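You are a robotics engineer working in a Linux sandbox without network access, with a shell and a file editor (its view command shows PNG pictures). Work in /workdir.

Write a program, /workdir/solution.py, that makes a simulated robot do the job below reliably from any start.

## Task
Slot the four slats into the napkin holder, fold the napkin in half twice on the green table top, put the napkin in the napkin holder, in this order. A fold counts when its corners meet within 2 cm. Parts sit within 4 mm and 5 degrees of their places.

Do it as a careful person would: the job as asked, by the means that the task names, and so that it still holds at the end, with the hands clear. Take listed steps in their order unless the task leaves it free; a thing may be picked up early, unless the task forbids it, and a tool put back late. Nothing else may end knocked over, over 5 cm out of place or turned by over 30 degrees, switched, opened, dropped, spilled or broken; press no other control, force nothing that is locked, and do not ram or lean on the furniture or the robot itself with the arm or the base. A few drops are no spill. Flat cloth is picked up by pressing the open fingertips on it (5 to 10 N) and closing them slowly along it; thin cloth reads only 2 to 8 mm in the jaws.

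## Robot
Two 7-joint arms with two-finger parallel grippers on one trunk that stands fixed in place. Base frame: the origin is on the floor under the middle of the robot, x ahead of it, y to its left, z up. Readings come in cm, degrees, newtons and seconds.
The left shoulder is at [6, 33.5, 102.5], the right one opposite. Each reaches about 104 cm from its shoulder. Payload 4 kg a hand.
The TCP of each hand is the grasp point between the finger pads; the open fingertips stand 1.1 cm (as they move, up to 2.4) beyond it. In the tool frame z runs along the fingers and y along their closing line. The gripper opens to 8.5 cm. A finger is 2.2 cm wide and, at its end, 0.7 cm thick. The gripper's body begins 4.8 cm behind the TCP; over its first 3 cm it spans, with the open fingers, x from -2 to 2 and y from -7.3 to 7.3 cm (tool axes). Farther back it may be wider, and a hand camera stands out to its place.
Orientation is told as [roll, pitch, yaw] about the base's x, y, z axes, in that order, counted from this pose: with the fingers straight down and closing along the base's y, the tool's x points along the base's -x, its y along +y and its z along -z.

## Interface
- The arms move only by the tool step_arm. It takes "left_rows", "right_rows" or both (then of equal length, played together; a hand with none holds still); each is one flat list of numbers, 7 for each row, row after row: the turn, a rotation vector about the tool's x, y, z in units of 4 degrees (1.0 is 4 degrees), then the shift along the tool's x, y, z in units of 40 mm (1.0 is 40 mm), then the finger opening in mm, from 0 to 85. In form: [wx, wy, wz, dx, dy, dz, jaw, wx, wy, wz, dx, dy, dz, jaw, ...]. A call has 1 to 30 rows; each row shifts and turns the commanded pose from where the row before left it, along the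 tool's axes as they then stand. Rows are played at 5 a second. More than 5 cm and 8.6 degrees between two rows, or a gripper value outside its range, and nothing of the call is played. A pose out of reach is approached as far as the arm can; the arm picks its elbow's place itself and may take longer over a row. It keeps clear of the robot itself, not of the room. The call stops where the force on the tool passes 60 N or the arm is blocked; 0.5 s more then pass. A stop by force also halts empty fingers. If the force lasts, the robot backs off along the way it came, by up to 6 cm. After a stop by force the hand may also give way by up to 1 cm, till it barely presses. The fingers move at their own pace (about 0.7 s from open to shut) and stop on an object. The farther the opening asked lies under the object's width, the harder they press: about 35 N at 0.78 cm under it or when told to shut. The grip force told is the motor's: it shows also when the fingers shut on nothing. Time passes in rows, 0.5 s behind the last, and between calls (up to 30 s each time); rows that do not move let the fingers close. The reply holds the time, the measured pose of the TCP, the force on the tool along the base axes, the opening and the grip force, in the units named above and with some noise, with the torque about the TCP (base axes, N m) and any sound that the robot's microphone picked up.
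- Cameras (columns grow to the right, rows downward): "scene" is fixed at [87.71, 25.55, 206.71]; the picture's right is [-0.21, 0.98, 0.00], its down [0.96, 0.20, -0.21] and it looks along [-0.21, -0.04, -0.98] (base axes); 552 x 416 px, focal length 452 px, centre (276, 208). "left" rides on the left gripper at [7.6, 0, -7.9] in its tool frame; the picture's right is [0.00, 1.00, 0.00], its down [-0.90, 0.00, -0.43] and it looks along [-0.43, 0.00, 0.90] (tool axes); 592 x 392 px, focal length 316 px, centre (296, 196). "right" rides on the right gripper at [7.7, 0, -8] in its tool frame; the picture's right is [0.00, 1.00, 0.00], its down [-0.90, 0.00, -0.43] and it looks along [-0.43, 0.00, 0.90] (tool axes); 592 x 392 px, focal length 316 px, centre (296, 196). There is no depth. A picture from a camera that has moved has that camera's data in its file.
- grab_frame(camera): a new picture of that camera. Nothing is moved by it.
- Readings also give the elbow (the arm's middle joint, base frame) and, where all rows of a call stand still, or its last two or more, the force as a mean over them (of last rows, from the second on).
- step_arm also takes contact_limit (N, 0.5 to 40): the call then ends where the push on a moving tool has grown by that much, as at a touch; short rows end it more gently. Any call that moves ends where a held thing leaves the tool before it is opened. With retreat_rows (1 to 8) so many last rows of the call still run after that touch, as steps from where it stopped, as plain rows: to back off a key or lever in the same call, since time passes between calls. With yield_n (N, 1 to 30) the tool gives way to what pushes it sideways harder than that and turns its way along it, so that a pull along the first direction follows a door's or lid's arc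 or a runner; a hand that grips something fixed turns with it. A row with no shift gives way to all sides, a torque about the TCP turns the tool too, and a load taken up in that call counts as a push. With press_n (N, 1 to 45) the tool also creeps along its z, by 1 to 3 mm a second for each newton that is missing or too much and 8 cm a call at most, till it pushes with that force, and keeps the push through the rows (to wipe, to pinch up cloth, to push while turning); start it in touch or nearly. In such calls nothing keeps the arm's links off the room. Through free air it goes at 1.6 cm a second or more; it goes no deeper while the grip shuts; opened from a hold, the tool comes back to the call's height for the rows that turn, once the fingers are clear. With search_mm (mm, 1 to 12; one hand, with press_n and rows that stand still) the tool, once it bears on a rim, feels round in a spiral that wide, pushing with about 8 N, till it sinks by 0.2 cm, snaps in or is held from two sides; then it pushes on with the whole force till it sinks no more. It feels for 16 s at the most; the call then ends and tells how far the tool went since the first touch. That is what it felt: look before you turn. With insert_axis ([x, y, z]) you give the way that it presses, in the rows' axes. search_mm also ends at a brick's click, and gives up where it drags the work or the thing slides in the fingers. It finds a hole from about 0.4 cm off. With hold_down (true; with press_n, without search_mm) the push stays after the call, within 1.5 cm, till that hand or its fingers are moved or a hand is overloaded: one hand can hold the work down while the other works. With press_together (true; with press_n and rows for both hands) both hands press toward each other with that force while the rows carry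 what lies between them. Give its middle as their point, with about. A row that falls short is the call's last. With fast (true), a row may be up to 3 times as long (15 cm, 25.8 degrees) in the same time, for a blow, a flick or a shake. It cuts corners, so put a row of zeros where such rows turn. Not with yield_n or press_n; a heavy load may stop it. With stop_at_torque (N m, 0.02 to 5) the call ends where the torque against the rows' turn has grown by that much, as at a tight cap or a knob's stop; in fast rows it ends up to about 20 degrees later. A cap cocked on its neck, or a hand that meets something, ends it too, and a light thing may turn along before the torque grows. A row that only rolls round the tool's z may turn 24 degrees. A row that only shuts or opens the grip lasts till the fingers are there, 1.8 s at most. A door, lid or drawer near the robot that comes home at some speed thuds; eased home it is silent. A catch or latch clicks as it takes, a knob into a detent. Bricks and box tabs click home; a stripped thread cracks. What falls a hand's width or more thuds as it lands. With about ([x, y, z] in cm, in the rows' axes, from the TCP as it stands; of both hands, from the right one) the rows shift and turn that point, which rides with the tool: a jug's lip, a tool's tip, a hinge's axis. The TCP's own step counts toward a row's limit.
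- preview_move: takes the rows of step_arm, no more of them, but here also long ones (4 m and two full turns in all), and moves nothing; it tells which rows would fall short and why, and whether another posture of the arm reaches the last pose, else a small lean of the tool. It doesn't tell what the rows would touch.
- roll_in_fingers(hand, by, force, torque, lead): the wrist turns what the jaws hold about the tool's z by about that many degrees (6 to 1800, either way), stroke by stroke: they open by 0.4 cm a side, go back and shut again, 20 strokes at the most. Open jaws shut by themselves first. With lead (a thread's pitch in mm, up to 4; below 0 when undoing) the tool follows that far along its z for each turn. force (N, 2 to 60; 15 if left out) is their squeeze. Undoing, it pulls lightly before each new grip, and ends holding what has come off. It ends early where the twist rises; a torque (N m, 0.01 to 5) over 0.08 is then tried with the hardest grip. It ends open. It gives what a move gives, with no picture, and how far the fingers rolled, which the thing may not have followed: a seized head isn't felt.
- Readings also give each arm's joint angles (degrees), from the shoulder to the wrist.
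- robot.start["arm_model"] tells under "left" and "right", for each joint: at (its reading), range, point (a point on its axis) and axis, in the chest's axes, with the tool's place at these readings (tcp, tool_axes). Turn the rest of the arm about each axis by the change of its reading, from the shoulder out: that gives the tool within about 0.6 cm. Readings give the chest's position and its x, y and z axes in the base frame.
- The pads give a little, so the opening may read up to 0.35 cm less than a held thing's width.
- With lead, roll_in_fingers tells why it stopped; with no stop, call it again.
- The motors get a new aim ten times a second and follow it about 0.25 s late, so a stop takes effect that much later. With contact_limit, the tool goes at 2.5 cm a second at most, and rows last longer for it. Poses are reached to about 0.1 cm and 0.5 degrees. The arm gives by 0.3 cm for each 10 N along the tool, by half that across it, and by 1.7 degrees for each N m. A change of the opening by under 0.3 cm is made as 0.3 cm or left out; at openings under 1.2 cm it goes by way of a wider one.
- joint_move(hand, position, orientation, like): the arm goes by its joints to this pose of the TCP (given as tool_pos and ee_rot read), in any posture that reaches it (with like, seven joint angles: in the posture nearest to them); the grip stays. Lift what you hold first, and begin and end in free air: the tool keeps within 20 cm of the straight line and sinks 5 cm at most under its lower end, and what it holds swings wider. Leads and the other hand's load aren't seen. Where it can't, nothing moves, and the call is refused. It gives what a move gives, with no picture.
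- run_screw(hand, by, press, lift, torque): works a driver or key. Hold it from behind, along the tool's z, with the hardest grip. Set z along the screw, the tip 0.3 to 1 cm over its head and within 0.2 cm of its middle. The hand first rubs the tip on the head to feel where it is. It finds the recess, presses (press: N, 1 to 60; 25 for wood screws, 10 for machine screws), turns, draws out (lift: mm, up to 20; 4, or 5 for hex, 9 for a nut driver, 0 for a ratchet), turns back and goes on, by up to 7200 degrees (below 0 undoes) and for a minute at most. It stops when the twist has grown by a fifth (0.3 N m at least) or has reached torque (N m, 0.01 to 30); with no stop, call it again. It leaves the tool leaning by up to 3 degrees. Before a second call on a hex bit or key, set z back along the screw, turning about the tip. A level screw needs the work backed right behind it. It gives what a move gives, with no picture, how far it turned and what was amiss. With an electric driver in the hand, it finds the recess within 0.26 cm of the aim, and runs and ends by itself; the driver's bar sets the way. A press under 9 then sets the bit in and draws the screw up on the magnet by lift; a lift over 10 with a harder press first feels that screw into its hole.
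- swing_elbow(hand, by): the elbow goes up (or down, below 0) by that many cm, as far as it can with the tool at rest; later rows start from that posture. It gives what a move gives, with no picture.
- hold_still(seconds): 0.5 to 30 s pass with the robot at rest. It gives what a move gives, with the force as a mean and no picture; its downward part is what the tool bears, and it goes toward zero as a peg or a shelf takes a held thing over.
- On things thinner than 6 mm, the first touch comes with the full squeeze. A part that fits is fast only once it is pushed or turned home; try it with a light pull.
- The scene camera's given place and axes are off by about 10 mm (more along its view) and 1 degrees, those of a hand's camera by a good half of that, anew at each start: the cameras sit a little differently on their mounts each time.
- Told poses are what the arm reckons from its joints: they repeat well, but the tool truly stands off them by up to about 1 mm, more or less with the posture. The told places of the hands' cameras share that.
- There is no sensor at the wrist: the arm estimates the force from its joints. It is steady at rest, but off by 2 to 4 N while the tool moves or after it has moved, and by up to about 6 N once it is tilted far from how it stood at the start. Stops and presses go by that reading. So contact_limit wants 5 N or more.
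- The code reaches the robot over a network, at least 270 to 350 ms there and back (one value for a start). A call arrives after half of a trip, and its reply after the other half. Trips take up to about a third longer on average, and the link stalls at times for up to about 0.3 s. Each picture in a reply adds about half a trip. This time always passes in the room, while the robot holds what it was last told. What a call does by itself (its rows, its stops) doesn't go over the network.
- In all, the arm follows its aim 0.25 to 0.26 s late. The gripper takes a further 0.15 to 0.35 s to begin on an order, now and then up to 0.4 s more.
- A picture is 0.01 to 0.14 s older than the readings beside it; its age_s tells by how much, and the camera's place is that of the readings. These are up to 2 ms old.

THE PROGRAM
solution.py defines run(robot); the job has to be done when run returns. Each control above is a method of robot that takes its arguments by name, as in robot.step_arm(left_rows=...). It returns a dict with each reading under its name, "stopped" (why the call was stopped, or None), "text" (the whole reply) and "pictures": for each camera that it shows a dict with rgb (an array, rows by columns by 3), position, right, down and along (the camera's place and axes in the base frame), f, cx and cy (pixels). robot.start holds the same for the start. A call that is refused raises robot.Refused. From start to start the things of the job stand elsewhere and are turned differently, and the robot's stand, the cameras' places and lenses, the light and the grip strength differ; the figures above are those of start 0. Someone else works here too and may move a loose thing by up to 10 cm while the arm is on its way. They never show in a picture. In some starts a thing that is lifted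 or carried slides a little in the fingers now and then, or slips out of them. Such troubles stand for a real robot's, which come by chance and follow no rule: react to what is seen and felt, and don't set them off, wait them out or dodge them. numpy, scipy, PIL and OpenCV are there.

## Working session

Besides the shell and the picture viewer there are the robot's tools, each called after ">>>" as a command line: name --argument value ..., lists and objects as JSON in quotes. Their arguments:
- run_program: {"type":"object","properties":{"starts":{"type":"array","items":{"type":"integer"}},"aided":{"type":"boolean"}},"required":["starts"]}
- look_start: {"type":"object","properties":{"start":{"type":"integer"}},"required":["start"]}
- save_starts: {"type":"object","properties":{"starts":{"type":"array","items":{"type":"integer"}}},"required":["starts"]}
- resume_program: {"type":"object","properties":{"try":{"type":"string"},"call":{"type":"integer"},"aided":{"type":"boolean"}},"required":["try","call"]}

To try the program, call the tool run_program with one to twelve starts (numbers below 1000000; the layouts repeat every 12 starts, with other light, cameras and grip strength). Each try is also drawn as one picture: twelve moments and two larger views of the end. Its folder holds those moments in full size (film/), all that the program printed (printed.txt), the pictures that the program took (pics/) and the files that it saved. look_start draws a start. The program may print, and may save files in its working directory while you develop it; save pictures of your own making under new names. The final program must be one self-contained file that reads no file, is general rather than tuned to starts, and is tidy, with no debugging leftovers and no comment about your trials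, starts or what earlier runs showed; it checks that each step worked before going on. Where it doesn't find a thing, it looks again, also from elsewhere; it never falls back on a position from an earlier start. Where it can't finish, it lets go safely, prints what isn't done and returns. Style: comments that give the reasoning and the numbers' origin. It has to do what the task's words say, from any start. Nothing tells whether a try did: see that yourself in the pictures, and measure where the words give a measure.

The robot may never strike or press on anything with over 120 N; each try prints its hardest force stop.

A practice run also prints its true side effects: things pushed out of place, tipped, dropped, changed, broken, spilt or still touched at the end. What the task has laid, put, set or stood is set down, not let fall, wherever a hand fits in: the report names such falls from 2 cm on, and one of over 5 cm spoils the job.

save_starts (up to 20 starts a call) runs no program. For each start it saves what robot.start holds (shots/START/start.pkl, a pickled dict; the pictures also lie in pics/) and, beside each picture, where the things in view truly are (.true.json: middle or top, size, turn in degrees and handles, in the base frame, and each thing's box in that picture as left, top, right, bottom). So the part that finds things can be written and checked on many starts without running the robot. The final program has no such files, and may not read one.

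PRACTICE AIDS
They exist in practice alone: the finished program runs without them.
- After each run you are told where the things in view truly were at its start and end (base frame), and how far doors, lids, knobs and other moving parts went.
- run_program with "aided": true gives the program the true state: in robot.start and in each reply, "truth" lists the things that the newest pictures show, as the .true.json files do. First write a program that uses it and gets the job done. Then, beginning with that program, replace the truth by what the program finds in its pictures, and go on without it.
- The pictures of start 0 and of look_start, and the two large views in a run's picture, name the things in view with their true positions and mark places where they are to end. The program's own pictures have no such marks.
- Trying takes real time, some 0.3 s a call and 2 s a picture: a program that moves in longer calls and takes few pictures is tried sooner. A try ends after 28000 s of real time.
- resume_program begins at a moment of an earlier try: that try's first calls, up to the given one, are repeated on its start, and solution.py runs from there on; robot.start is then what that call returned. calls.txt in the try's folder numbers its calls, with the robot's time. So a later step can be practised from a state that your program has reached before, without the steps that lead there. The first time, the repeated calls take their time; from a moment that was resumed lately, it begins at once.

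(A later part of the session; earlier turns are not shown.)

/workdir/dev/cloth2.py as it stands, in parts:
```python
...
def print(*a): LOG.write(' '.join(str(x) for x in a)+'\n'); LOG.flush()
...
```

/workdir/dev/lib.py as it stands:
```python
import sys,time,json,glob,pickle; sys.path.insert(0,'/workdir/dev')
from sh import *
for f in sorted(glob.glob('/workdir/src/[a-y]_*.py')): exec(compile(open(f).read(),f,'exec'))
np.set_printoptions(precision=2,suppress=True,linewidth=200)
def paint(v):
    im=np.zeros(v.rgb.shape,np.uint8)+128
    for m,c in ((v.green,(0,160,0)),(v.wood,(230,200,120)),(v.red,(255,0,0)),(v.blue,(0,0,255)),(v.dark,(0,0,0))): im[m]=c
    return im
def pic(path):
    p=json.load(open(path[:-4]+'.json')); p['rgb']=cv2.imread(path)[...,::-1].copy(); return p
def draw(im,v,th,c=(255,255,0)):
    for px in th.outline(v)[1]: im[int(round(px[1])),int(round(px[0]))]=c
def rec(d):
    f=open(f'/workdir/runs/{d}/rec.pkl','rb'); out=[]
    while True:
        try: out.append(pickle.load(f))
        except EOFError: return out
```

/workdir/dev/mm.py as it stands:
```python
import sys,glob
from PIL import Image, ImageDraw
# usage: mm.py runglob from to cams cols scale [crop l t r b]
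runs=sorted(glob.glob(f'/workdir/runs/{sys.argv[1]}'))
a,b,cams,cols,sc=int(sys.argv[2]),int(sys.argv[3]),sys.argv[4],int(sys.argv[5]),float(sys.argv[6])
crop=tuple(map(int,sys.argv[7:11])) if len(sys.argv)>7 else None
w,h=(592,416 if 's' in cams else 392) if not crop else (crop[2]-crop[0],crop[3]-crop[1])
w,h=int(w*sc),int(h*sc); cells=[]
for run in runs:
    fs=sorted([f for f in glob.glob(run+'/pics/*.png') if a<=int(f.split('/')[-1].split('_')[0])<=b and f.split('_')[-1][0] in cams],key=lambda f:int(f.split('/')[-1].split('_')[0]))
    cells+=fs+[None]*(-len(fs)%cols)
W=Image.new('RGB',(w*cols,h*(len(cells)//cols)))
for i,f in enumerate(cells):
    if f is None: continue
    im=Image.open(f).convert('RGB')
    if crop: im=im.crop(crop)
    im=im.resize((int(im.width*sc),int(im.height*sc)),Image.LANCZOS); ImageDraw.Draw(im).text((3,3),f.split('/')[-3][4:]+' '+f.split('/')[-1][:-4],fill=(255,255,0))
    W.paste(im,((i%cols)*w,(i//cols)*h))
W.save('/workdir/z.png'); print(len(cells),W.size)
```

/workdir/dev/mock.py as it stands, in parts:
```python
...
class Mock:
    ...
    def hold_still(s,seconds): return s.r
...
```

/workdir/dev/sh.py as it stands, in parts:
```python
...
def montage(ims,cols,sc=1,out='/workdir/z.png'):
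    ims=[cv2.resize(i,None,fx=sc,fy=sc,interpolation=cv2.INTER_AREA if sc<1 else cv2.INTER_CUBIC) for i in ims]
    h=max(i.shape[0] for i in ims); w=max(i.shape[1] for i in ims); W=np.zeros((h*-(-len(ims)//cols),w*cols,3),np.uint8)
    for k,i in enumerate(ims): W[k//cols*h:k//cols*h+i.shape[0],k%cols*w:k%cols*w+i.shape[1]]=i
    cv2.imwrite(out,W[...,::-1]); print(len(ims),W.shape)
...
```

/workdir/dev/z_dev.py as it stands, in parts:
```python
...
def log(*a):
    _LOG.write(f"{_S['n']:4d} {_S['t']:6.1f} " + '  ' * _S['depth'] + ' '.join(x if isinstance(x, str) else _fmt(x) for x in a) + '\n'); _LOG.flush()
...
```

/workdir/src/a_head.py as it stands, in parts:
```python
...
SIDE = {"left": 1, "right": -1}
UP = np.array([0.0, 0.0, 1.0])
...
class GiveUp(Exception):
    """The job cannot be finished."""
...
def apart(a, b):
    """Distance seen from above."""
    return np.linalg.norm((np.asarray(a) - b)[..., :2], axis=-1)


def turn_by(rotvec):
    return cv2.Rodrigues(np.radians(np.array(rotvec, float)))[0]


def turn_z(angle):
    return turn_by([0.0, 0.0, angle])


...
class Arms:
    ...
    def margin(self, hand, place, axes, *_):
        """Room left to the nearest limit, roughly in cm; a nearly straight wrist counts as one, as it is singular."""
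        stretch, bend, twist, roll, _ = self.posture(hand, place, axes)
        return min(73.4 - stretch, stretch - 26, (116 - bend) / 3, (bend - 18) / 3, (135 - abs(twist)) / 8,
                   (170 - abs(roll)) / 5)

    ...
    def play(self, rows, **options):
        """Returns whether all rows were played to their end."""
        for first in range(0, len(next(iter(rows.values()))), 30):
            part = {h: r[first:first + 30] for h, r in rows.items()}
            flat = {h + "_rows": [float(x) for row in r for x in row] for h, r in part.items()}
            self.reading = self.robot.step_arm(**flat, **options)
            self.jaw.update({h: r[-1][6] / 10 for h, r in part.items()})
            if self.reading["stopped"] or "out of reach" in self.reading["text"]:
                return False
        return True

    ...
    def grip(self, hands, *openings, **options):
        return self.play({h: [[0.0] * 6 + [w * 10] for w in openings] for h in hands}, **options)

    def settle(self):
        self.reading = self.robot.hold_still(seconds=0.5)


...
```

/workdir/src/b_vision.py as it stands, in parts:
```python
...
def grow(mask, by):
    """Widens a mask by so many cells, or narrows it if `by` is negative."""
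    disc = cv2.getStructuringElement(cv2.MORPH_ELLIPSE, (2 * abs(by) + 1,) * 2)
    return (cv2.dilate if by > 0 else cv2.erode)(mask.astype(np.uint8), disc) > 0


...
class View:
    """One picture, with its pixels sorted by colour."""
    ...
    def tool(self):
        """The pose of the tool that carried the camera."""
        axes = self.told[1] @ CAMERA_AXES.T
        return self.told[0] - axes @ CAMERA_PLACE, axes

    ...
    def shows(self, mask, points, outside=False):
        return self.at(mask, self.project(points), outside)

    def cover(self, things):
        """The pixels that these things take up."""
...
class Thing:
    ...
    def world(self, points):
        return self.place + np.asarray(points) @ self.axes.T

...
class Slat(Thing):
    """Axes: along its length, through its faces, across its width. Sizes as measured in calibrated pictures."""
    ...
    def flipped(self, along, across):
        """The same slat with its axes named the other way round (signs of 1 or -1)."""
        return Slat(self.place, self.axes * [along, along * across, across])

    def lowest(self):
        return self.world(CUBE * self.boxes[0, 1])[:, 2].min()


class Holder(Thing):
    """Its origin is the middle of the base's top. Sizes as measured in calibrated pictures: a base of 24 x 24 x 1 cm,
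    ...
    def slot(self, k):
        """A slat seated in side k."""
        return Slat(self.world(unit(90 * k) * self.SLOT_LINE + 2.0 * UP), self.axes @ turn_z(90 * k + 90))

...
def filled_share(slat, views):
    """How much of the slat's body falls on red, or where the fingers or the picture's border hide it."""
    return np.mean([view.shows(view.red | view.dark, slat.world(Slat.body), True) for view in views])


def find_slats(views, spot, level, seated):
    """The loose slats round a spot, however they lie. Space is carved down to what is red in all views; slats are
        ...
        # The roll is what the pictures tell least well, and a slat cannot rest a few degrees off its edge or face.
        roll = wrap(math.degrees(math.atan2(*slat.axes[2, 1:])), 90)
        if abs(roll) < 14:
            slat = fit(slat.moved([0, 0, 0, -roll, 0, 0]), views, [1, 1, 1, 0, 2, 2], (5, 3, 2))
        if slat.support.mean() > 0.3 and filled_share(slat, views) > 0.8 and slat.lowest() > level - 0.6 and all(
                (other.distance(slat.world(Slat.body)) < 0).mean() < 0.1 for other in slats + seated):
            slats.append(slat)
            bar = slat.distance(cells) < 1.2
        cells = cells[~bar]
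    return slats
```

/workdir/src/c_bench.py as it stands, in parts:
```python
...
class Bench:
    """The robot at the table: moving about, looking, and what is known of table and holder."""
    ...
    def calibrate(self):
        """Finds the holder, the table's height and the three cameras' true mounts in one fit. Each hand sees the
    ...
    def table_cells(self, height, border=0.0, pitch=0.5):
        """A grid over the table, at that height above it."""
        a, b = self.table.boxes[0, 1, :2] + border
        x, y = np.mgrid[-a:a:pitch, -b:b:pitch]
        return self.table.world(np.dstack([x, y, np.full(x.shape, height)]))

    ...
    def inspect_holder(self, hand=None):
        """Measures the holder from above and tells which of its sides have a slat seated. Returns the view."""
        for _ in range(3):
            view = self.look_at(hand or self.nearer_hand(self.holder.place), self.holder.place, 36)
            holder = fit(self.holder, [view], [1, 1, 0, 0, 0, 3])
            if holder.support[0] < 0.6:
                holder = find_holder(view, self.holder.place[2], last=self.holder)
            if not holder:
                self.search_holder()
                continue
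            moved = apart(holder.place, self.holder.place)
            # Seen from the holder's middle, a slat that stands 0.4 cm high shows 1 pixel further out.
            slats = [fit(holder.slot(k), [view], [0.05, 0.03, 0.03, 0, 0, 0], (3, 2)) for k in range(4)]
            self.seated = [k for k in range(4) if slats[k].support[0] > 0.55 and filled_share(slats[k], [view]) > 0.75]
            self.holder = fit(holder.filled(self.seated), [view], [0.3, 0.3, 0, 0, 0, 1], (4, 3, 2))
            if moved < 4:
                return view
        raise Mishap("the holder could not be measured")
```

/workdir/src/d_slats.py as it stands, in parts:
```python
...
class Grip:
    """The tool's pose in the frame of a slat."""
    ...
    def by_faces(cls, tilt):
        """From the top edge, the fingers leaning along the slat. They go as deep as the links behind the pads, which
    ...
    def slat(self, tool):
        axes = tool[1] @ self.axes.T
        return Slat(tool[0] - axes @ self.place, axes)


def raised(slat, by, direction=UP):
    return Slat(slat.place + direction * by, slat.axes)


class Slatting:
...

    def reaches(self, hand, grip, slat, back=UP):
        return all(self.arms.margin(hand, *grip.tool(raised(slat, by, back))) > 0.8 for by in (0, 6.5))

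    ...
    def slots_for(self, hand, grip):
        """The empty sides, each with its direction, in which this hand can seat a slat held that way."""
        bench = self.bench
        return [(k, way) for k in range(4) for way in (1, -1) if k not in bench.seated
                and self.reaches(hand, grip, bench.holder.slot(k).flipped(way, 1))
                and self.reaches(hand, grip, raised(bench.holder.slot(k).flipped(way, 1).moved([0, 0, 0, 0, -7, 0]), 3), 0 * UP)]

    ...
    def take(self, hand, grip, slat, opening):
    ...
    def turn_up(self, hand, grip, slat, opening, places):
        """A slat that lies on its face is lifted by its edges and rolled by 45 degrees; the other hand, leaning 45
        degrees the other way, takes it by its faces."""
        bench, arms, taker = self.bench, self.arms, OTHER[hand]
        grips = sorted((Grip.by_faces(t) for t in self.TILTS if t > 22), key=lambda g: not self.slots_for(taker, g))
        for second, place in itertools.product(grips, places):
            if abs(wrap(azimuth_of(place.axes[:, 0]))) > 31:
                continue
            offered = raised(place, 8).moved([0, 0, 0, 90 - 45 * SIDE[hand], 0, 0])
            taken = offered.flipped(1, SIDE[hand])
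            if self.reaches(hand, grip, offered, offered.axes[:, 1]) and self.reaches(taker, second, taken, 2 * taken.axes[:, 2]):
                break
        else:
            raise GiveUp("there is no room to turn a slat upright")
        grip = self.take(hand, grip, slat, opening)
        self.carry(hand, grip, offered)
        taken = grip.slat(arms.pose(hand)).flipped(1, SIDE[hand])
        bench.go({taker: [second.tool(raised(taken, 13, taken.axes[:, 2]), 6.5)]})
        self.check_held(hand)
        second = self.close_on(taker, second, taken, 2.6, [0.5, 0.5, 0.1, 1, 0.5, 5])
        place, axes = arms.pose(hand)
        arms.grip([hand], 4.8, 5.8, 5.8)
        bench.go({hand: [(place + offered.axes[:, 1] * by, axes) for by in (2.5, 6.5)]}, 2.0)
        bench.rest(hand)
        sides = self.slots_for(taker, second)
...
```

```bash
cd /workdir; cat > dev/lg.sh <<'EOF'
#!/bin/bash
# lg.sh RUN from to [width] [exclude]
awk -v a=$2 -v b=$3 '$1>=a && $1<=b' /workdir/runs/$1/log.txt | grep -v -E "${5:-pic |fit S.*s\[0.0\]}" | sed -E 's/ sNone//g; s/ +/ /g; s/## stopped in row ([0-9]+) \([a-z]+ hand\): the force on the tool changed.*/TOUCH\1/; s/ cpu0\..//' | cut -c1-${4:-170}
EOF
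chmod +x dev/lg.sh; dev/lg.sh 020_start24 120 136; echo; dev/lg.sh 020_start28 47 53;  dev/lg.sh 020_start28 101 106; dev/lg.sh 020_start28 184 197; echo; dev/lg.sh 020_start29 72 91; dev/lg.sh 020_start29 257 270
```

```text
 120 274.0 > turn_up right G[5.5, 2.01, 0.0][0.0, 0.0, -90.0] S[73.89, -3.3, 75.38] y167.2 p0.4 r90.0 5.60 [S[90.5, -10.14, 75.99] y90.0 p0.0 r0.0, S[90.5, -10.14, 75.99]
 120 274.0 > take right G[5.5, 2.01, 0.0][0.0, 0.0, -90.0] S[73.89, -3.3, 75.38] y167.2 p0.4 r90.0 5.60
 120 274.0 > close_on right G[5.5, 2.01, 0.0][0.0, 0.0, -90.0] S[73.89, -3.3, 75.38] y167.2 p0.4 r90.0 5.60 [0.40, 0.20, 0.15, 1, 1, 1]
 121 279.6 mv 14 r[68.62,-1.99,83.94][167,0,0] F[-1.3,0.1,0.1] w6.52 j[-6,83,143]
 123 281.0 fit S[73.9, -3.29, 75.4] y167.3 p0.0 r90.0 s[0.98] d [-0.01, 0.02, 0.01]
 124 283.4 mv 4 r[68.5,-2.12,81.08][168,0,0] F[-1.7,-1.2,0.4] w5.64 j[-7,80,144]
 125 285.9 mv 5 r[68.55,-2.11,77.42][168,0,0] F[-0.3,0.5,0.2] w5.64 j[-7,74,144] contact_limit=9
 126 288.5 mv 3 r[68.56,-2.1,77.47][168,0,0] F[-0.8,0.6,0.1] w4.0 j[-7,74,144]
 126 288.5 < close_on G[5.47, 2.07, -0.0][-0.2, -0.4, -90.0]
 127 290.3 mv 4 r[68.55,-2.15,83.61][168,0,0] F[-1.1,0.4,-1.7] w4.0 j[-6,81,143]
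 127 290.3 < take G[5.47, 2.07, -0.0][-0.2, -0.4, -90.0]
 127 290.3 > carry right G[5.47, 2.07, -0.0][-0.2, -0.4, -90.0] S[66.44, 13.8, 83.99] y0.0 p0.0 r135.0
 128 297.9 mv 30 r[71.8,11.56,86.07][10,0,42] F[-0.9,-2.2,1.8] w4.0 j[-49,67,8]
 129 299.2 mv 2 r[72.02,12.41,85.44][0,0,45] F[-0.6,-1.7,1.9] w2.76 j[-52,67,-1] ## heard: thud ## stopped in row 2 (right hand): the held thing left the tool; the comman
 129 299.2 !! Mishap the slat could not be carried there [handle:858, turn_up:987, _dcarry:1154, carry:925]
 129 299.2 > let_go
 129 299.2 > set_down right
 130 299.2 > stand right G[5.47, 2.07, -0.0][-0.2, -0.4, -90.0] S[86.46, 5.85, 75.99] y90.0 p0.0 r0.0
 130 299.2 > carry right G[5.47, 2.07, -0.0][-0.2, -0.4, -90.0] S[86.46, 5.85, 82.99] y90.0 p0.0 r0.0
 131 307.6 mv 30 r[83.01,11.36,86.97][79,79,5] F[-2.8,2.4,0.5] w0.0 j[-35,4,18]
 132 309.3 mv 4 r[84.4,11.24,83.02][90,90,0] F[-0.3,2.4,0.4] w0.0 j[-37,22,0]
 132 309.3 !! Mishap the slat slipped out [stand:966, _dcarry:1154, carry:923, check_held:908]
 133 311.9 mv 8 r[84.36,11.32,97.94][90,90,0] F[0.3,1.2,-0.7] w0.0 j[-33,13,21]
 134 317.3 @@ swing_elbow {hand:right, by:15} 
 135 324.9 mv 29 r[39.01,-55.44,99.62][-50,0,0] F[-1.0,0.3,0.7] w8.52 j[144,-80,-156]
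 136 338.2 @@ joint_move {hand:right, position:[39.01, -55.44, 99.62], orientation:[0.10, 0.10, 130.30], like:[33.50, 25.00, 0.00, 90.00, 0.00, 66.33 ..7]} 
 136 338.2 > inspect_holder None

 47 108.9 mv 8 l[61.06,53.23,88.39][75,-8,33] F[-0.5,-1.3,0.7] w6.52 j[1,64,-64]
 49 110.2 fit S[58.99, 53.52, 80.16] y79.4 p0.3 r15.3 s[0.43] d [-0.0, -0.14, -0.01]
 50 112.9 mv 4 l[60.44,53.44,85.62][75,-8,32] F[0.0,-1.1,1.5] w1.96 j[0,60,-65]
 51 115.2 mv 5 l[59.6,53.57,82.09][75,-8,32] F[0.4,-0.2,0.5] w1.96 j[-1,55,-66] contact_limit=9
 52 117.4 mv 3 l[59.61,53.59,82.1][75,-8,32] F[0.3,-0.2,0.6] w0.0 j[-1,55,-66]
 52 117.4 !! Mishap the slat is not in the fingers [next_slat:773, handle:844, take:901, close_on:888]
 52 117.4 > let_go
 53 118.7 mv 2 l[59.61,53.62,86.07][75,-8,32] F[-0.4,-1.0,0.8] w1.6 j[0,59,-64]
 102 222.9 fit S[65.13, 52.41, 80.21] y79.9 p0.4 r0.1 s[0.57] d [-0.0, -0.09, -0.02]
 103 225.1 mv 4 l[65.17,52.53,85.93][80,6,30] F[-0.1,-0.6,0.7] w2.0 j[-20,48,-58]
 104 227.5 mv 5 l[65.18,52.61,82.15][80,6,30] F[0.8,-0.8,1.4] w2.0 j[-22,44,-58] contact_limit=9
 105 229.5 mv 3 l[65.17,52.61,82.15][80,6,30] F[0.8,-0.8,1.4] w0.0 j[-22,44,-58]
 105 229.5 !! Mishap the slat is not in the fingers [next_slat:773, handle:844, take:901, close_on:888]
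 105 229.5 > let_go
 106 231.2 mv 2 l[65.13,52.65,86.08][80,5,30] F[-0.5,-0.9,-0.5] w1.6 j[-20,48,-58]
 184 400.8 mv 4 l[65.07,51.81,85.05][-100,-5,-27] F[0.5,0.0,-2.4] w0.88 j[-34,99,133]
 184 400.8 < take G[0.46, 0.0, 1.92][0.0, 27.9, 0.0]
 184 400.8 > seat left G[0.46, 0.0, 1.92][0.0, 27.9, 0.0] 2 1
 184 400.8 > carry left G[0.46, 0.0, 1.92][0.0, 27.9, 0.0] S[62.62, -19.03, 83.06] y-54.9 p0.0 r0.0
 185 405.9 mv 21 l[63.08,-19.37,84.93][-55,16,-23] F[0.5,-0.9,-1.7] w0.88 j[-45,45,41]
 187 407.2 fit S[62.75, -19.06, 83.0] y-54.9 p-0.0 r-0.2 s[0.7] d [-0.06, -0.0, -0.06]
 187 407.2 fit H[71.15, -12.94, 75.06] y35.13 s[0.89] d [0.03, 0.07, 0.0]
 188 409.0 mv 2 l[62.77,-19.06,84.24][-54,20,-28] F[-1.1,-1.6,-1.1] w0.88 j[-56,32,55]
 189 413.6 mv 19 l[62.88,-19.31,78.94][-55,16,-23] F[-1.8,-0.7,5.3] w0.88 j[-50,39,46] contact_limit=9
 190 416.0 mv 3 l[62.87,-19.31,78.94][-55,16,-23] F[-0.5,-2.1,0.9] w2.36 j[-50,39,46]
 191 417.2 mv 2 l[62.88,-19.36,82.47][-55,16,-23] F[-0.7,0.1,-1.1] w2.36 j[-48,42,43]
 192 418.7 mv 3 l[62.89,-19.34,88.49][-55,16,-23] F[0.6,-0.4,-2.1] w5.96 j[-44,48,39]
 192 418.7 < handle left
 192 418.7 > inspect_holder left
 193 420.9 mv 5 l[68.9,-10.28,100.63][-51,16,-20] F[0.3,-1.0,-0.6] w8.52 j[-40,69,34]
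 195 422.2 fit H[71.09, -13.08, 75.06] y35.09 s[0.98] d [-0.1, -0.01, 0.0]
 195 422.2 fit S[79.64, -7.07, 77.06] y125.1 p0.0 r0.0 s[0.77] d [0.0, -0.01, -0.0]
 195 422.2 fit S[65.09, -4.54, 77.05] y-144.9 p0.0 r0.0 s[0.9] d [-0.0, 0.01, -0.01]
 195 422.2 fit S[62.56, -19.08, 77.05] y-54.9 p0.0 r0.0 s[0.55] d [0.0, 0.03, -0.01]
 195 422.2 fit H[71.09, -13.09, 75.06] y35.09 s[0.98] d [0.0, -0.0, 0.0]
 195 422.2 < inspect_holder view
 196 422.2 > loose_spots [view, view]
 196 422.2 < loose_spots [[62.36, -19.23, 76.06], [68.03, 51.8, 76.06]]
 197 428.0 mv 19 l[38.95,55.52,99.25][50,0,0] F[-1.1,-1.0,-0.8] w8.52 j[-26,73,13]

 72 168.2 > turn_up left G[5.5, 2.01, 0.0][0.0, 0.0, -90.0] S[66.56, 4.62, 75.21] y-148.1 p3.3 r90.0 5.60 [S[86.28, -10.53, 76.05] y90.0 p0.0 r0.0, S[86.28, -10.53, 76.05
 72 168.2 > take left G[5.5, 2.01, 0.0][0.0, 0.0, -90.0] S[66.56, 4.62, 75.21] y-148.1 p3.3 r90.0 5.60
 72 168.2 > close_on left G[5.5, 2.01, 0.0][0.0, 0.0, -90.0] S[66.56, 4.62, 75.21] y-148.1 p3.3 r90.0 5.60 [0.40, 0.20, 0.15, 1, 1, 1]
 73 176.7 mv 29 l[62.32,1.95,83.98][-148,-3,-2] F[-1.4,-0.3,-0.5] w6.53 j[12,74,114]
 75 178.1 fit S[66.6, 4.67, 75.2] y-148.1 p3.1 r90.1 s[0.97] d [-0.06, -0.0, 0.02]
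 76 180.2 mv 4 l[62.18,1.98,81.17][-148,-3,-2] F[-1.3,-1.6,0.3] w5.64 j[13,69,114]
 77 182.5 mv 5 l[62.05,1.86,77.57][-148,-3,-2] F[-0.1,-2.0,-1.2] w5.64 j[14,65,113] contact_limit=9
 78 185.1 mv 3 l[62.14,1.79,77.61][-148,-3,-2] F[-1.5,-0.3,-0.4] w4.04 j[13,65,113]
 78 185.1 < close_on G[5.43, 2.11, -0.0][-0.0, -0.0, -90.0]
 79 186.8 mv 4 l[62.13,1.79,84.43][-148,-3,-2] F[-1.2,-1.6,-1.3] w4.04 j[13,73,113]
 79 186.8 < take G[5.43, 2.11, -0.0][-0.0, -0.0, -90.0]
 79 186.8 > carry left G[5.43, 2.11, -0.0][-0.0, -0.0, -90.0] S[66.41, 17.56, 84.05] y30.0 p0.0 r45.0
 80 193.7 mv 30 l[69.0,18.2,88.63][0,18,-33] F[-1.5,-0.4,0.0] w4.04 j[-43,41,32]
 81 195.7 mv 6 l[70.45,21.49,85.58][29,22,-39] F[-0.9,-2.0,0.8] w4.04 j[-56,41,22]
 82 201.0 mv 18 r[71.77,8.24,94.59][17,9,52] F[0.9,-1.2,-1.4] w6.53 j[-71,63,35]
 82 201.0 > close_on right G[0.2, 0.0, 2.0][0.0, 30.0, 0.0] S[66.47, 17.52, 84.05] y29.5 p0.3 r45.1 2.60 [0.50, 0.50, 0.10, 1, 0.50, 5]
 83 202.4 mv 2 r[69.47,12.39,90.0][17,9,52] F[2.9,-3.0,1.7] w6.53 j[-76,57,40]
 85 203.7 fit S[66.39, 17.44, 84.03] y29.7 p0.5 r45.1 s[0.55] d [-0.1, -0.05, 0.01]
 86 205.8 mv 4 r[68.6,14.09,88.04][17,9,52] F[2.4,-3.7,1.3] w2.64 j[-77,54,42]
 87 208.1 mv 5 r[67.15,16.27,85.39][17,9,52] F[1.5,-1.4,2.0] w2.6 j[-80,50,46] contact_limit=9
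 88 210.5 mv 3 r[67.3,16.28,85.51][17,9,52] F[1.8,-0.5,0.3] w0.92 j[-80,50,46]
 88 210.5 < close_on G[0.23, 0.0, 2.08][0.0, 30.5, 0.0]
 89 212.7 mv 3 l[70.4,21.49,85.71][30,22,-39] F[-0.1,-0.4,1.1] w5.8 j[-56,41,22]
 90 214.5 mv 4 l[68.19,25.49,90.29][30,22,-39] F[-1.8,-0.4,0.0] w5.8 j[-53,47,20]
 91 218.2 mv 11 l[39.18,55.45,99.59][50,0,0] F[0.9,0.0,0.6] w8.52 j[-6,66,-10]
 91 218.2 > seat right G[0.23, 0.0, 2.08][0.0, 30.5, 0.0] 0 1
 91 218.2 > carry right G[0.23, 0.0, 2.08][0.0, 30.5, 0.0] S[74.44, -8.83, 83.05] y92.2 p0.0 r0.0
 91 218.2 DROP 15 17
 257 576.5 mv 4 l[66.84,55.97,85.09][107,-9,29] F[-0.4,-0.8,-2.0] w0.88 j[-21,75,-83]
 257 576.5 < take G[0.15, 0.0, 2.05][0.0, 30.3, 0.0]
 257 576.5 > seat left G[0.15, 0.0, 2.05][0.0, 30.3, 0.0] 3 1
 257 576.5 > carry left G[0.15, 0.0, 2.05][0.0, 30.3, 0.0] S[64.55, -19.56, 83.05] y2.6 p0.0 r0.0
 258 582.7 mv 26 l[64.9,-19.6,84.99][3,31,2] F[-0.6,-2.3,-0.5] w0.88 j[-11,57,-50]
 260 584.0 fit S[64.83, -19.55, 82.93] y2.7 p0.3 r0.0 s[0.69] d [0.03, 0.01, 0.06]
 260 584.0 fit H[63.98, -9.11, 75.05] y2.62 s[0.87] d [-0.09, 0.02, 0.0]
 261 585.8 mv 2 l[64.34,-19.57,84.19][2,37,1] F[-1.6,-1.2,-1.6] w0.88 j[-8,46,-54]
 262 590.5 mv 19 l[64.52,-19.56,78.82][3,30,2] F[-0.9,-0.8,0.9] w0.92 j[-11,51,-52] contact_limit=9
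 263 592.8 mv 3 l[64.54,-19.54,78.83][3,30,2] F[-1.3,-1.8,-0.4] w2.41 j[-11,51,-52]
 264 594.1 mv 2 l[64.5,-19.5,82.53][3,30,2] F[-1.8,-1.0,-0.9] w2.41 j[-10,54,-51]
 265 595.5 mv 3 l[64.46,-19.48,88.56][3,30,1] F[0.0,-3.0,-2.1] w6.01 j[-9,61,-49]
 265 595.5 < handle left
 265 595.5 > inspect_holder left
 266 597.2 mv 4 l[60.62,-9.69,100.67][9,25,4] F[-0.3,-1.2,-1.2] w8.52 j[-7,69,-46]
 268 598.6 fit H[64.06, -9.23, 75.05] y2.23 s[0.92] d [-0.02, -0.1, 0.0]
 268 598.6 fit S[74.49, -8.81, 77.05] y92.2 p0.0 r0.0 s[0.9] d [0.01, 0.0, -0.0]
 268 598.6 fit S[63.65, 1.23, 77.06] y-177.8 p0.0 r0.0 s[0.81] d [0.0, -0.01, 0.0]
 268 598.6 fit S[53.61, -9.62, 77.05] y-87.8 p0.0 r0.0 s[0.9] d [-0.01, -0.0, -0.0]
 268 598.6 fit S[64.46, -19.65, 77.05] y2.2 p0.0 r0.0 s[0.92] d [-0.0, 0.02, -0.01]
 268 598.6 fit H[64.05, -9.18, 75.05] y2.26 s[0.95] d [-0.01, 0.05, 0.0]
 268 598.6 < inspect_holder view
 269 603.6 mv 18 l[39.03,55.59,99.35][50,0,0] F[-0.6,-2.3,-0.6] w8.52 j[-18,70,4]
 269 603.6 end
```

View /workdir/runs/020_start29/film.png

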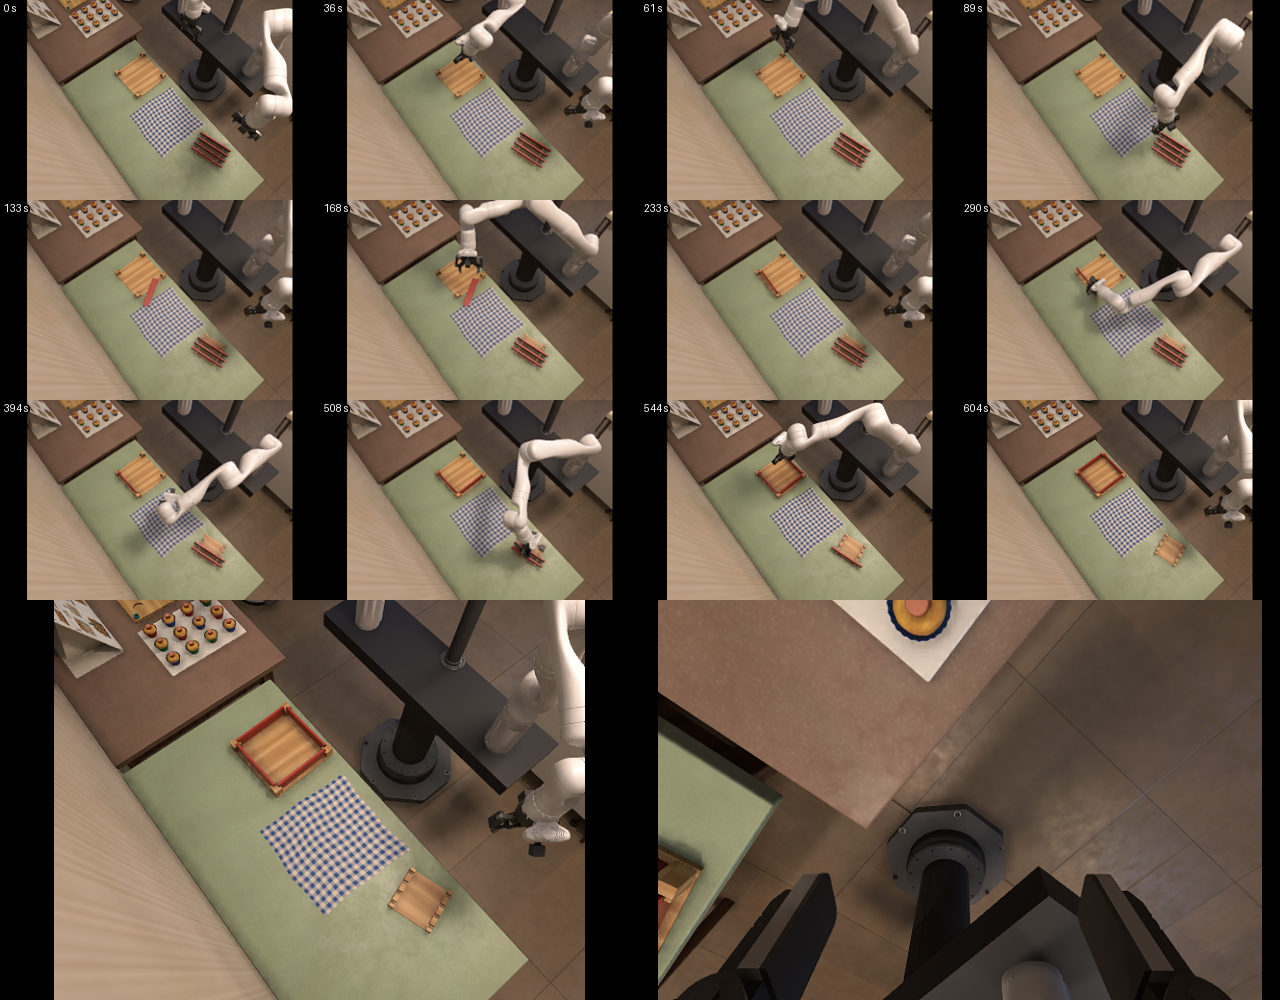

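```bash
cd /workdir; cat >> dev/lib.py <<'EOF'
class Replay:
    """Feeds a run's recorded replies back in (whatever is asked), as long as the kinds of calls agree."""
    class Refused(Exception): pass
    class End(BaseException): pass
    def __init__(s,d,stop=10**9):
        s.d=d; s.R=rec(d); s.i=0; s.stop=stop; s.start=s.R[0][2]
        for p in s.start['pictures'].values(): p['rgb']=cv2.imdecode(p['rgb'],1)
        s.files=[f for f in sorted(glob.glob(f'/workdir/runs/{d}/pics/*.png'),key=lambda f:int(f.split('/')[-1].split('_')[0])) if not f.split('/')[-1].startswith('000')]
        s.picno={i:k for k,i in enumerate(i for i,r in enumerate(s.R) if r[0]=='grab_frame')}
    def picture(s,i):
        (c,p),=s.R[i][2]['pictures'].items(); f=s.files[s.picno[i]]; assert c in f,(i,c,f)
        return c,dict(p,rgb=cv2.imread(f)[...,::-1].copy())
    def view(s,i,cams): c,p=s.picture(i); return View(cams[c],p)
    def __getattr__(s,name):
        def g(**k):
            s.i+=1
            if s.i>s.stop or s.i>=len(s.R) or s.R[s.i][0]!=name: raise s.End(s.i,name)
            r=dict(s.R[s.i][2])
            if name=='grab_frame': r['pictures']=dict([s.picture(s.i)])
            return r
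        return g
def calibrated(d):
    r=Replay(d); b=Bench(r); b.calibrate(); return r,b
EOF
cat > /tmp/k.py <<'EOF'
exec(open('/workdir/dev/lib.py').read())
r,b=calibrated('020_start28'); ims=[]
for i in (40,43,46): v=r.view(i,b.cameras); ims.append(v.rgb.astype(np.uint8))
V=[r.view(i,b.cameras) for i in (40,43,46)]
for s in find_slats(V,np.array([63.3,52.6,76]),b.level,[]): print(s.place,s.support,[round(filled_share(s,[v]),2) for v in V])
v=r.view(195,b.cameras); H=Holder([71.09,-13.08,75.06],turn_z(35.09)); im=v.rgb.astype(np.uint8); im2=paint(v)
for k in range(4): draw(im,v,H.slot(k),(0,255,255)); draw(im2,v,H.slot(k),(0,255,255))
ims+=[im,im2]
montage(ims,3,.8)
EOF
python /tmp/k.py
```

```text
Traceback (most recent call last):
  File "/tmp/k.py", line 3, in <module>
    for i in (40,43,46): v=r.view(i,b.cameras); ims.append(v.rgb.astype(np.uint8))
                           ~~~~~~^^^^^^^^^^^^^
  File "<string>", line 30, in view
  File "<string>", line 28, in picture
ValueError: not enough values to unpack (expected 1, got 0)
```

View /workdir/z.png

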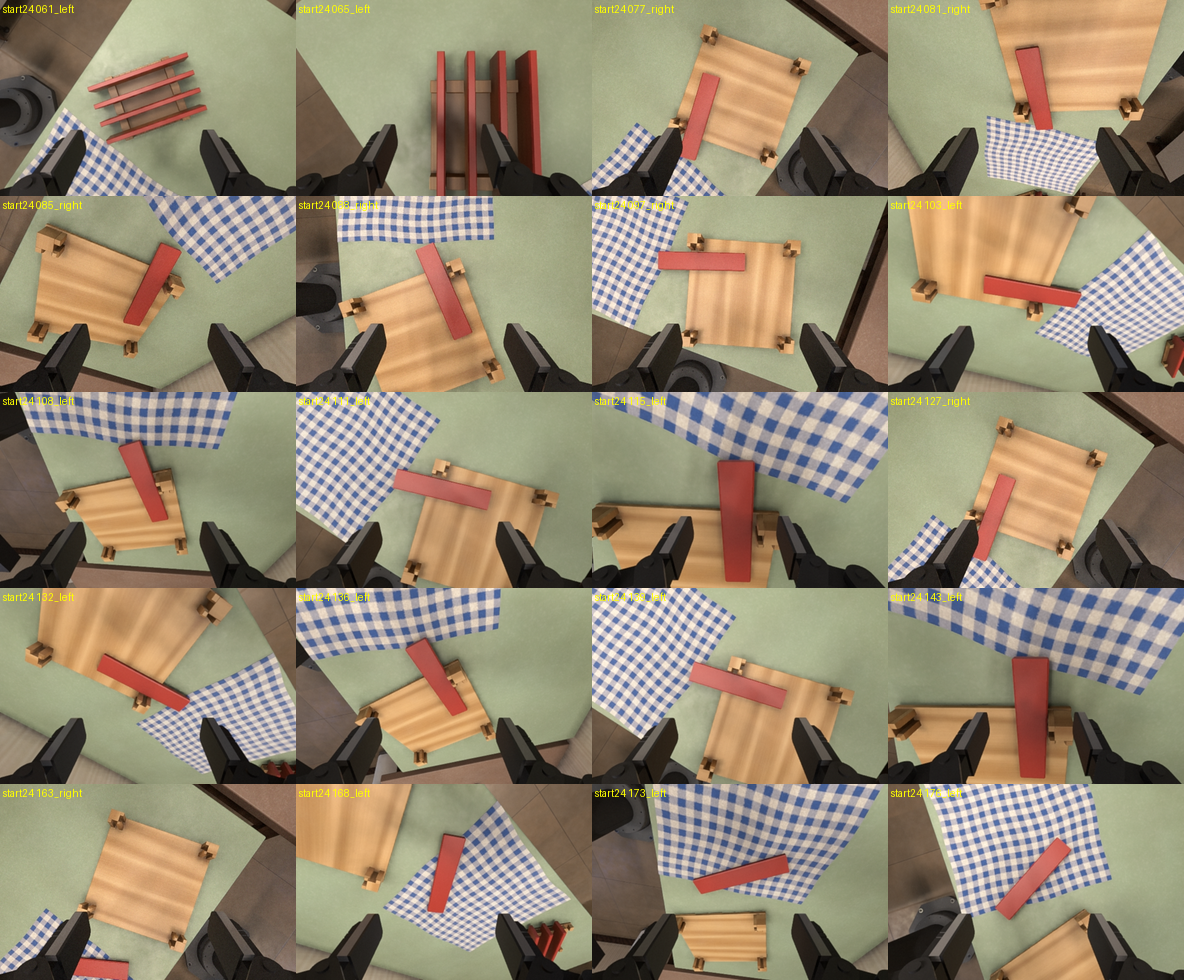

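```bash
cd /workdir; cat >> dev/lib.py <<'EOF'
def logged(d,pat): return [(int(l.split()[0]),l) for l in open(f'/workdir/runs/{d}/log.txt') if re.search(pat,l)]
def last_views(r,b,i,n): return [r.view(j,b.cameras) for j in [j for j in r.picno if j<=i][-n:]]
EOF
cat > /tmp/k.py <<'EOF'
exec(open('/workdir/dev/lib.py').read())
d='020_start28'; r,b=calibrated(d); ims=[]
V=last_views(r,b,logged(d,'> find_slats')[0][0],3); ims=[v.rgb.astype(np.uint8) for v in V]
for s in find_slats(V,np.array([63.3,52.6,76]),b.level,[]): print(s.place,s.support,[round(filled_share(s,[v]),2) for v in V])
v=r.view(195,b.cameras); H=Holder([71.09,-13.08,75.06],turn_z(35.09)); im=v.rgb.astype(np.uint8); im2=paint(v)
for k in range(4): draw(im,v,H.slot(k),(0,255,255)); draw(im2,v,H.slot(k),(0,255,255))
ims+=[im,im2,paint(V[0])]
montage(ims,3,.8)
EOF
python /tmp/k.py
```

```text
[61.71 52.75 76.45] [0.68 0.28 0.97] [np.float64(0.98), np.float64(0.98), np.float64(1.0)]
[68.48 51.49 76.38] [0.55 0.59 0.63] [np.float64(0.82), np.float64(1.0), np.float64(0.82)]
[58.32 53.35 76.45] [0.61 0.71 0.8 ] [np.float64(0.83), np.float64(0.97), np.float64(0.94)]
[65.1  52.12 76.41] [0.93 0.23 1.  ] [np.float64(1.0), np.float64(0.97), np.float64(1.0)]
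[58.86 53.55 80.2 ] [0.54 0.17 0.58] [np.float64(0.84), np.float64(0.74), np.float64(0.86)]
6 (628, 1422, 3)
```

View /workdir/z.png

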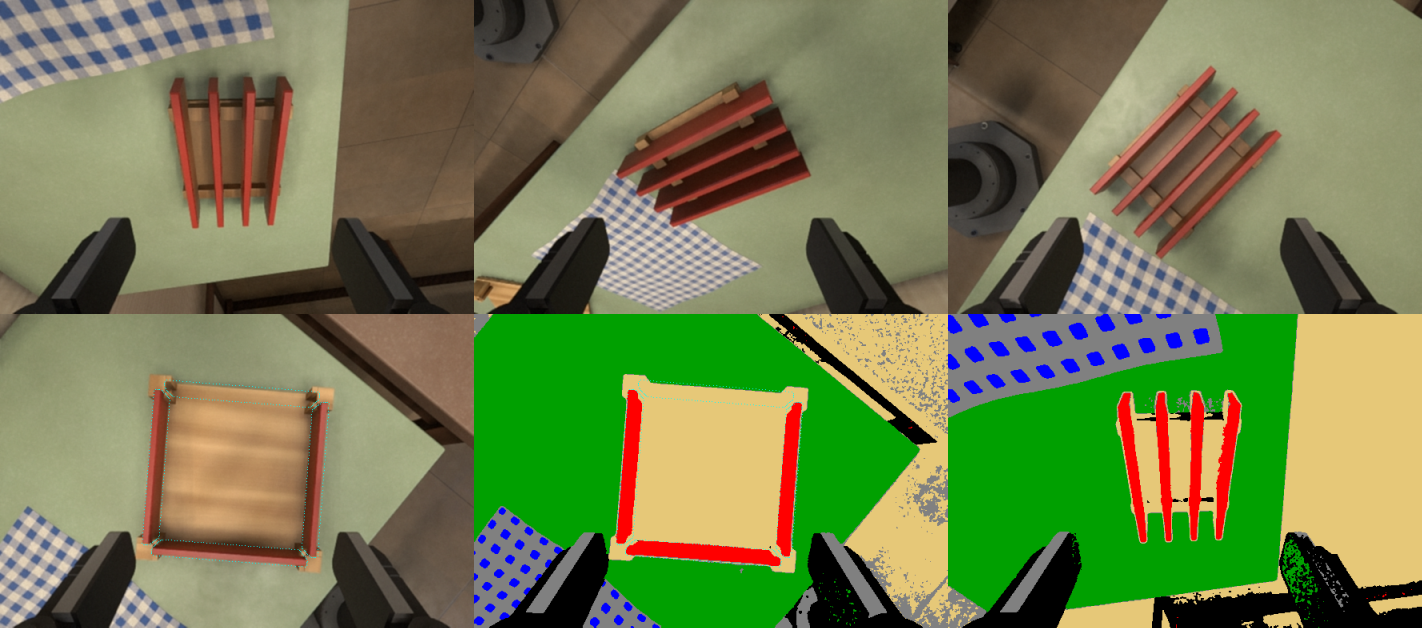

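```bash
cd /workdir; python - <<'EOF'
p='src/b_vision.py'; s=open(p).read()
s=s.replace('''        cells = cells[~bar]
    return slats
''','''        cells = cells[~bar]
    # In a row of slats, the images of different ones can add up to a ghost above them, which has no red of its own.
    low = [slat for slat in slats if slat.lowest() < level + 1.5]
    return [slat for slat in slats if slat in low or max(
        view.shows(view.red & ~grow(view.cover(low + seated), 2), slat.world(Slat.body)).mean() for view in views) > 0.15]
''')
open(p,'w').write(s)
p='src/c_bench.py'; s=open(p).read()
s=s.replace("slats[k].support[0] > 0.55","slats[k].support[0] > 0.38")
open(p,'w').write(s)
p='src/a_head.py'; s=open(p).read()
s=s.replace('''            if self.reading["stopped"] or "out of reach" in self.reading["text"]:
                return False
''','''            text = self.reading["text"]
            if self.reading["stopped"] or "out of reach" in text:
                if "left the tool" in text:
                    self.settle(1.0)  # the fingers are still closing on nothing
                return False
''')
s=s.replace('''    def settle(self):
        self.reading = self.robot.hold_still(seconds=0.5)''','''    def settle(self, seconds=0.5):
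        self.reading = self.robot.hold_still(seconds=seconds)''')
open(p,'w').write(s)
p='src/d_slats.py'; s=open(p).read()
old=s[s.index("        grips = sorted((Grip.by_faces(t)"):s.index("        grip = self.take(hand, grip, slat, opening)")]
new='''        grips = sorted((Grip.by_faces(t) for t in self.TILTS if t > 22), key=lambda g: not self.slots_for(taker, g))
        # Both arms reach best midway between the shoulders; 12 cm up, the leaning hands clear a filled holder.
        middle = (arms.shoulder["left"] + arms.shoulder["right"]) / 2
        meetings = sorted(bench.table_cells(12.0, -15.0, 3.0).reshape(-1, 3), key=lambda p: apart(p, middle + [62, 12, 0]))
        for second, meeting, turn in itertools.product(grips, meetings[:40], (0, 15, -15)):
            offered = Slat(meeting, turn_z(turn) @ turn_by([90 - 45 * SIDE[hand], 0, 0]))
            taken = offered.flipped(1, SIDE[hand])
            if (self.reaches(hand, grip, offered, offered.axes[:, 1], 2.5)
                    and self.reaches(taker, second, taken, 2 * taken.axes[:, 2], 2.5)):
                break
        else:
            raise GiveUp("there is no room to turn a slat upright")
'''
s=s.replace(old,new)
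s=s.replace('''    def reaches(self, hand, grip, slat, back=UP):
        return all(self.arms.margin(hand, *grip.tool(raised(slat, by, back))) > 0.8 for by in (0, 6.5))''','''    def reaches(self, hand, grip, slat, back=UP, spare=0.8):
        return all(self.arms.margin(hand, *grip.tool(raised(slat, by, back))) > spare for by in (0, 6.5))''')
open(p,'w').write(s)
EOF
cat > /tmp/k.py <<'EOF'
exec(open('/workdir/dev/lib.py').read())
for d in ('020_start28','020_start24','020_start29'):
    r,b=calibrated(d)
    for i,l in logged(d,'> find_slats'):
        spot=np.array(eval(re.search(r'\] (\[[^\]]*\])',l).group(1)))
        S=find_slats(last_views(r,b,i,3),spot,b.level,[]); print(d,i,[s.place.round(1).tolist() for s in S])
EOF
python /tmp/k.py
```

```text
020_start28 46 [[68.5, 51.5, 76.4], [58.3, 53.3, 76.4], [65.1, 52.1, 76.4], [61.7, 52.8, 76.7]]
020_start28 69 [[58.3, 53.4, 76.4], [61.7, 52.7, 76.7], [65.1, 52.1, 76.4], [68.5, 51.5, 76.4]]
020_start28 99 [[68.5, 51.5, 76.3], [61.7, 52.8, 76.4], [65.1, 52.2, 76.4]]
020_start28 122 [[65.1, 52.1, 76.4], [68.5, 51.5, 76.3], [61.7, 52.8, 76.4]]
020_start28 145 [[65.1, 52.1, 76.4], [61.7, 52.7, 76.4], [68.5, 51.5, 76.3]]
020_start28 176 [[68.4, 51.5, 76.3], [65.0, 52.1, 76.6]]
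020_start28 208 [[62.7, -18.9, 77.0], [64.0, -5.2, 77.0]]
020_start28 238 [[68.4, 51.5, 76.4]]
020_start28 268 [[66.3, 9.5, 75.9], [65.2, -4.7, 76.9]]
020_start28 294 [[74.2, -13.6, 79.1], [65.0, -4.4, 77.0], [79.7, -6.9, 76.9], [62.5, -19.0, 76.9]]
020_start24 46 [[60.0, 56.8, 76.4], [62.8, 54.8, 76.4], [68.3, 50.7, 76.4], [65.6, 52.8, 76.4]]
020_start24 70 [[65.1, 34.4, 75.8]]
020_start24 96 [[64.6, 19.5, 75.8]]
020_start24 119 [[73.9, -3.3, 75.4]]
020_start24 151 [[66.2, 15.1, 74.5]]
020_start29 45 [[63.8, 54.8, 76.3], [67.1, 55.8, 76.2], [60.5, 53.8, 76.4], [57.2, 52.8, 76.5]]
020_start29 71 [[66.6, 4.6, 75.2]]
020_start29 109 [[73.5, -7.9, 78.5]]
020_start29 139 [[67.1, 55.9, 76.2], [63.7, 54.8, 76.4], [60.5, 53.8, 76.5]]
020_start29 164 [[63.1, 20.1, 75.9]]
020_start29 191 [[63.6, 1.3, 78.5], [74.7, -8.8, 76.9]]
020_start29 220 [[63.7, 54.8, 76.5], [67.0, 55.8, 76.3]]
020_start29 250 [[67.0, 55.8, 76.4]]
```

```bash
cd /workdir; grep -E 'napkin|variant' runs/015_start0/log.txt | cut -c1-200; python dev/mm.py 015_start0 1 200 lr 5 0.5
```

```text
variant 0 0 6 1
   napkin rim [[47.8, 42.2, 73.2], [47.7, 10.0, 73.4], [79.9, 9.3, 74.1], [79.9, 41.7, 74.1]] top 74.2 open 1.0 D [32.1, 32.2, 32.2, 32.4, 45.2, 46.0]
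   napkin f1got [[48.7, 42.1, 76.8], [48.6, 10.3, 77.0], [79.5, 9.6, 74.1], [79.0, 42.0, 74.1]] top 77.0 open 1.0 D [30.4, 31.0, 31.8, 32.4, 44.0, 44.9]
   napkin f1hang [[50.3, 42.6, 108.2], [50.1, 10.8, 108.3], [52.4, 9.9, 76.5], [52.8, 42.2, 76.7]] top 108.3 open 0.13 D [31.6, 31.8, 31.9, 32.3, 44.6, 45.6]
   napkin f1half [[71.9, 42.4, 88.4], [71.7, 11.0, 88.6], [53.4, 9.9, 74.1], [53.7, 42.2, 74.1]] top 88.6 open 0.7 D [23.1, 23.4, 31.4, 32.3, 38.8, 40.0]
   napkin f1down [[54.7, 42.2, 77.2], [54.3, 10.2, 77.3], [53.1, 9.8, 74.1], [54.0, 42.1, 74.1]] top 77.3 open 0.52 D [3.2, 3.4, 32.0, 32.1, 32.3, 32.6]
   napkin f1 [[53.1, 42.2, 74.1], [53.0, 10.1, 74.2], [53.1, 9.8, 74.1], [54.0, 42.1, 74.1]] top 75.9 open 0.53 D [0.3, 0.9, 32.0, 32.1, 32.3, 32.4]
   napkin f1rim [[47.9, 42.0, 72.4], [47.8, 10.0, 73.4], [48.0, 9.8, 73.3], [48.5, 41.9, 73.0]] top 75.9 open 0.52 D [0.3, 0.9, 31.9, 32.0, 32.1, 32.2]
   napkin f2got [[48.8, 42.8, 75.9], [47.9, 10.6, 73.4], [48.0, 10.3, 73.4], [49.2, 42.4, 75.4]] top 76.3 open 0.51 D [0.3, 0.8, 31.9, 32.2, 32.3, 32.6]
   napkin f2half [[51.2, 20.2, 86.6], [47.7, 8.1, 72.4], [47.8, 7.9, 72.4], [51.4, 20.4, 86.1]] top 86.6 open 0.28 D [0.2, 0.6, 18.8, 18.9, 19.0, 19.1]
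   napkin f2down [[48.5, 7.6, 76.5], [46.9, 8.4, 73.5], [47.1, 8.1, 73.3], [48.8, 7.5, 76.1]] top 76.7 open 0.24 D [0.4, 0.5, 3.3, 3.3, 3.5, 3.5]
   napkin f2 [[47.0, 7.5, 74.7], [47.1, 8.4, 72.4], [47.2, 8.2, 72.3], [47.9, 7.1, 74.3]] top 76.5 open 0.26 D [0.2, 1.1, 2.4, 2.4, 2.5, 2.5]
   napkin f2in [[48.5, 9.1, 74.6], [48.1, 10.2, 74.1], [48.2, 10.0, 74.0], [49.2, 8.4, 74.2]] top 76.3 open 0.26 D [0.2, 1.1, 1.1, 1.3, 1.9, 2.1]
20 (1480, 784)
```

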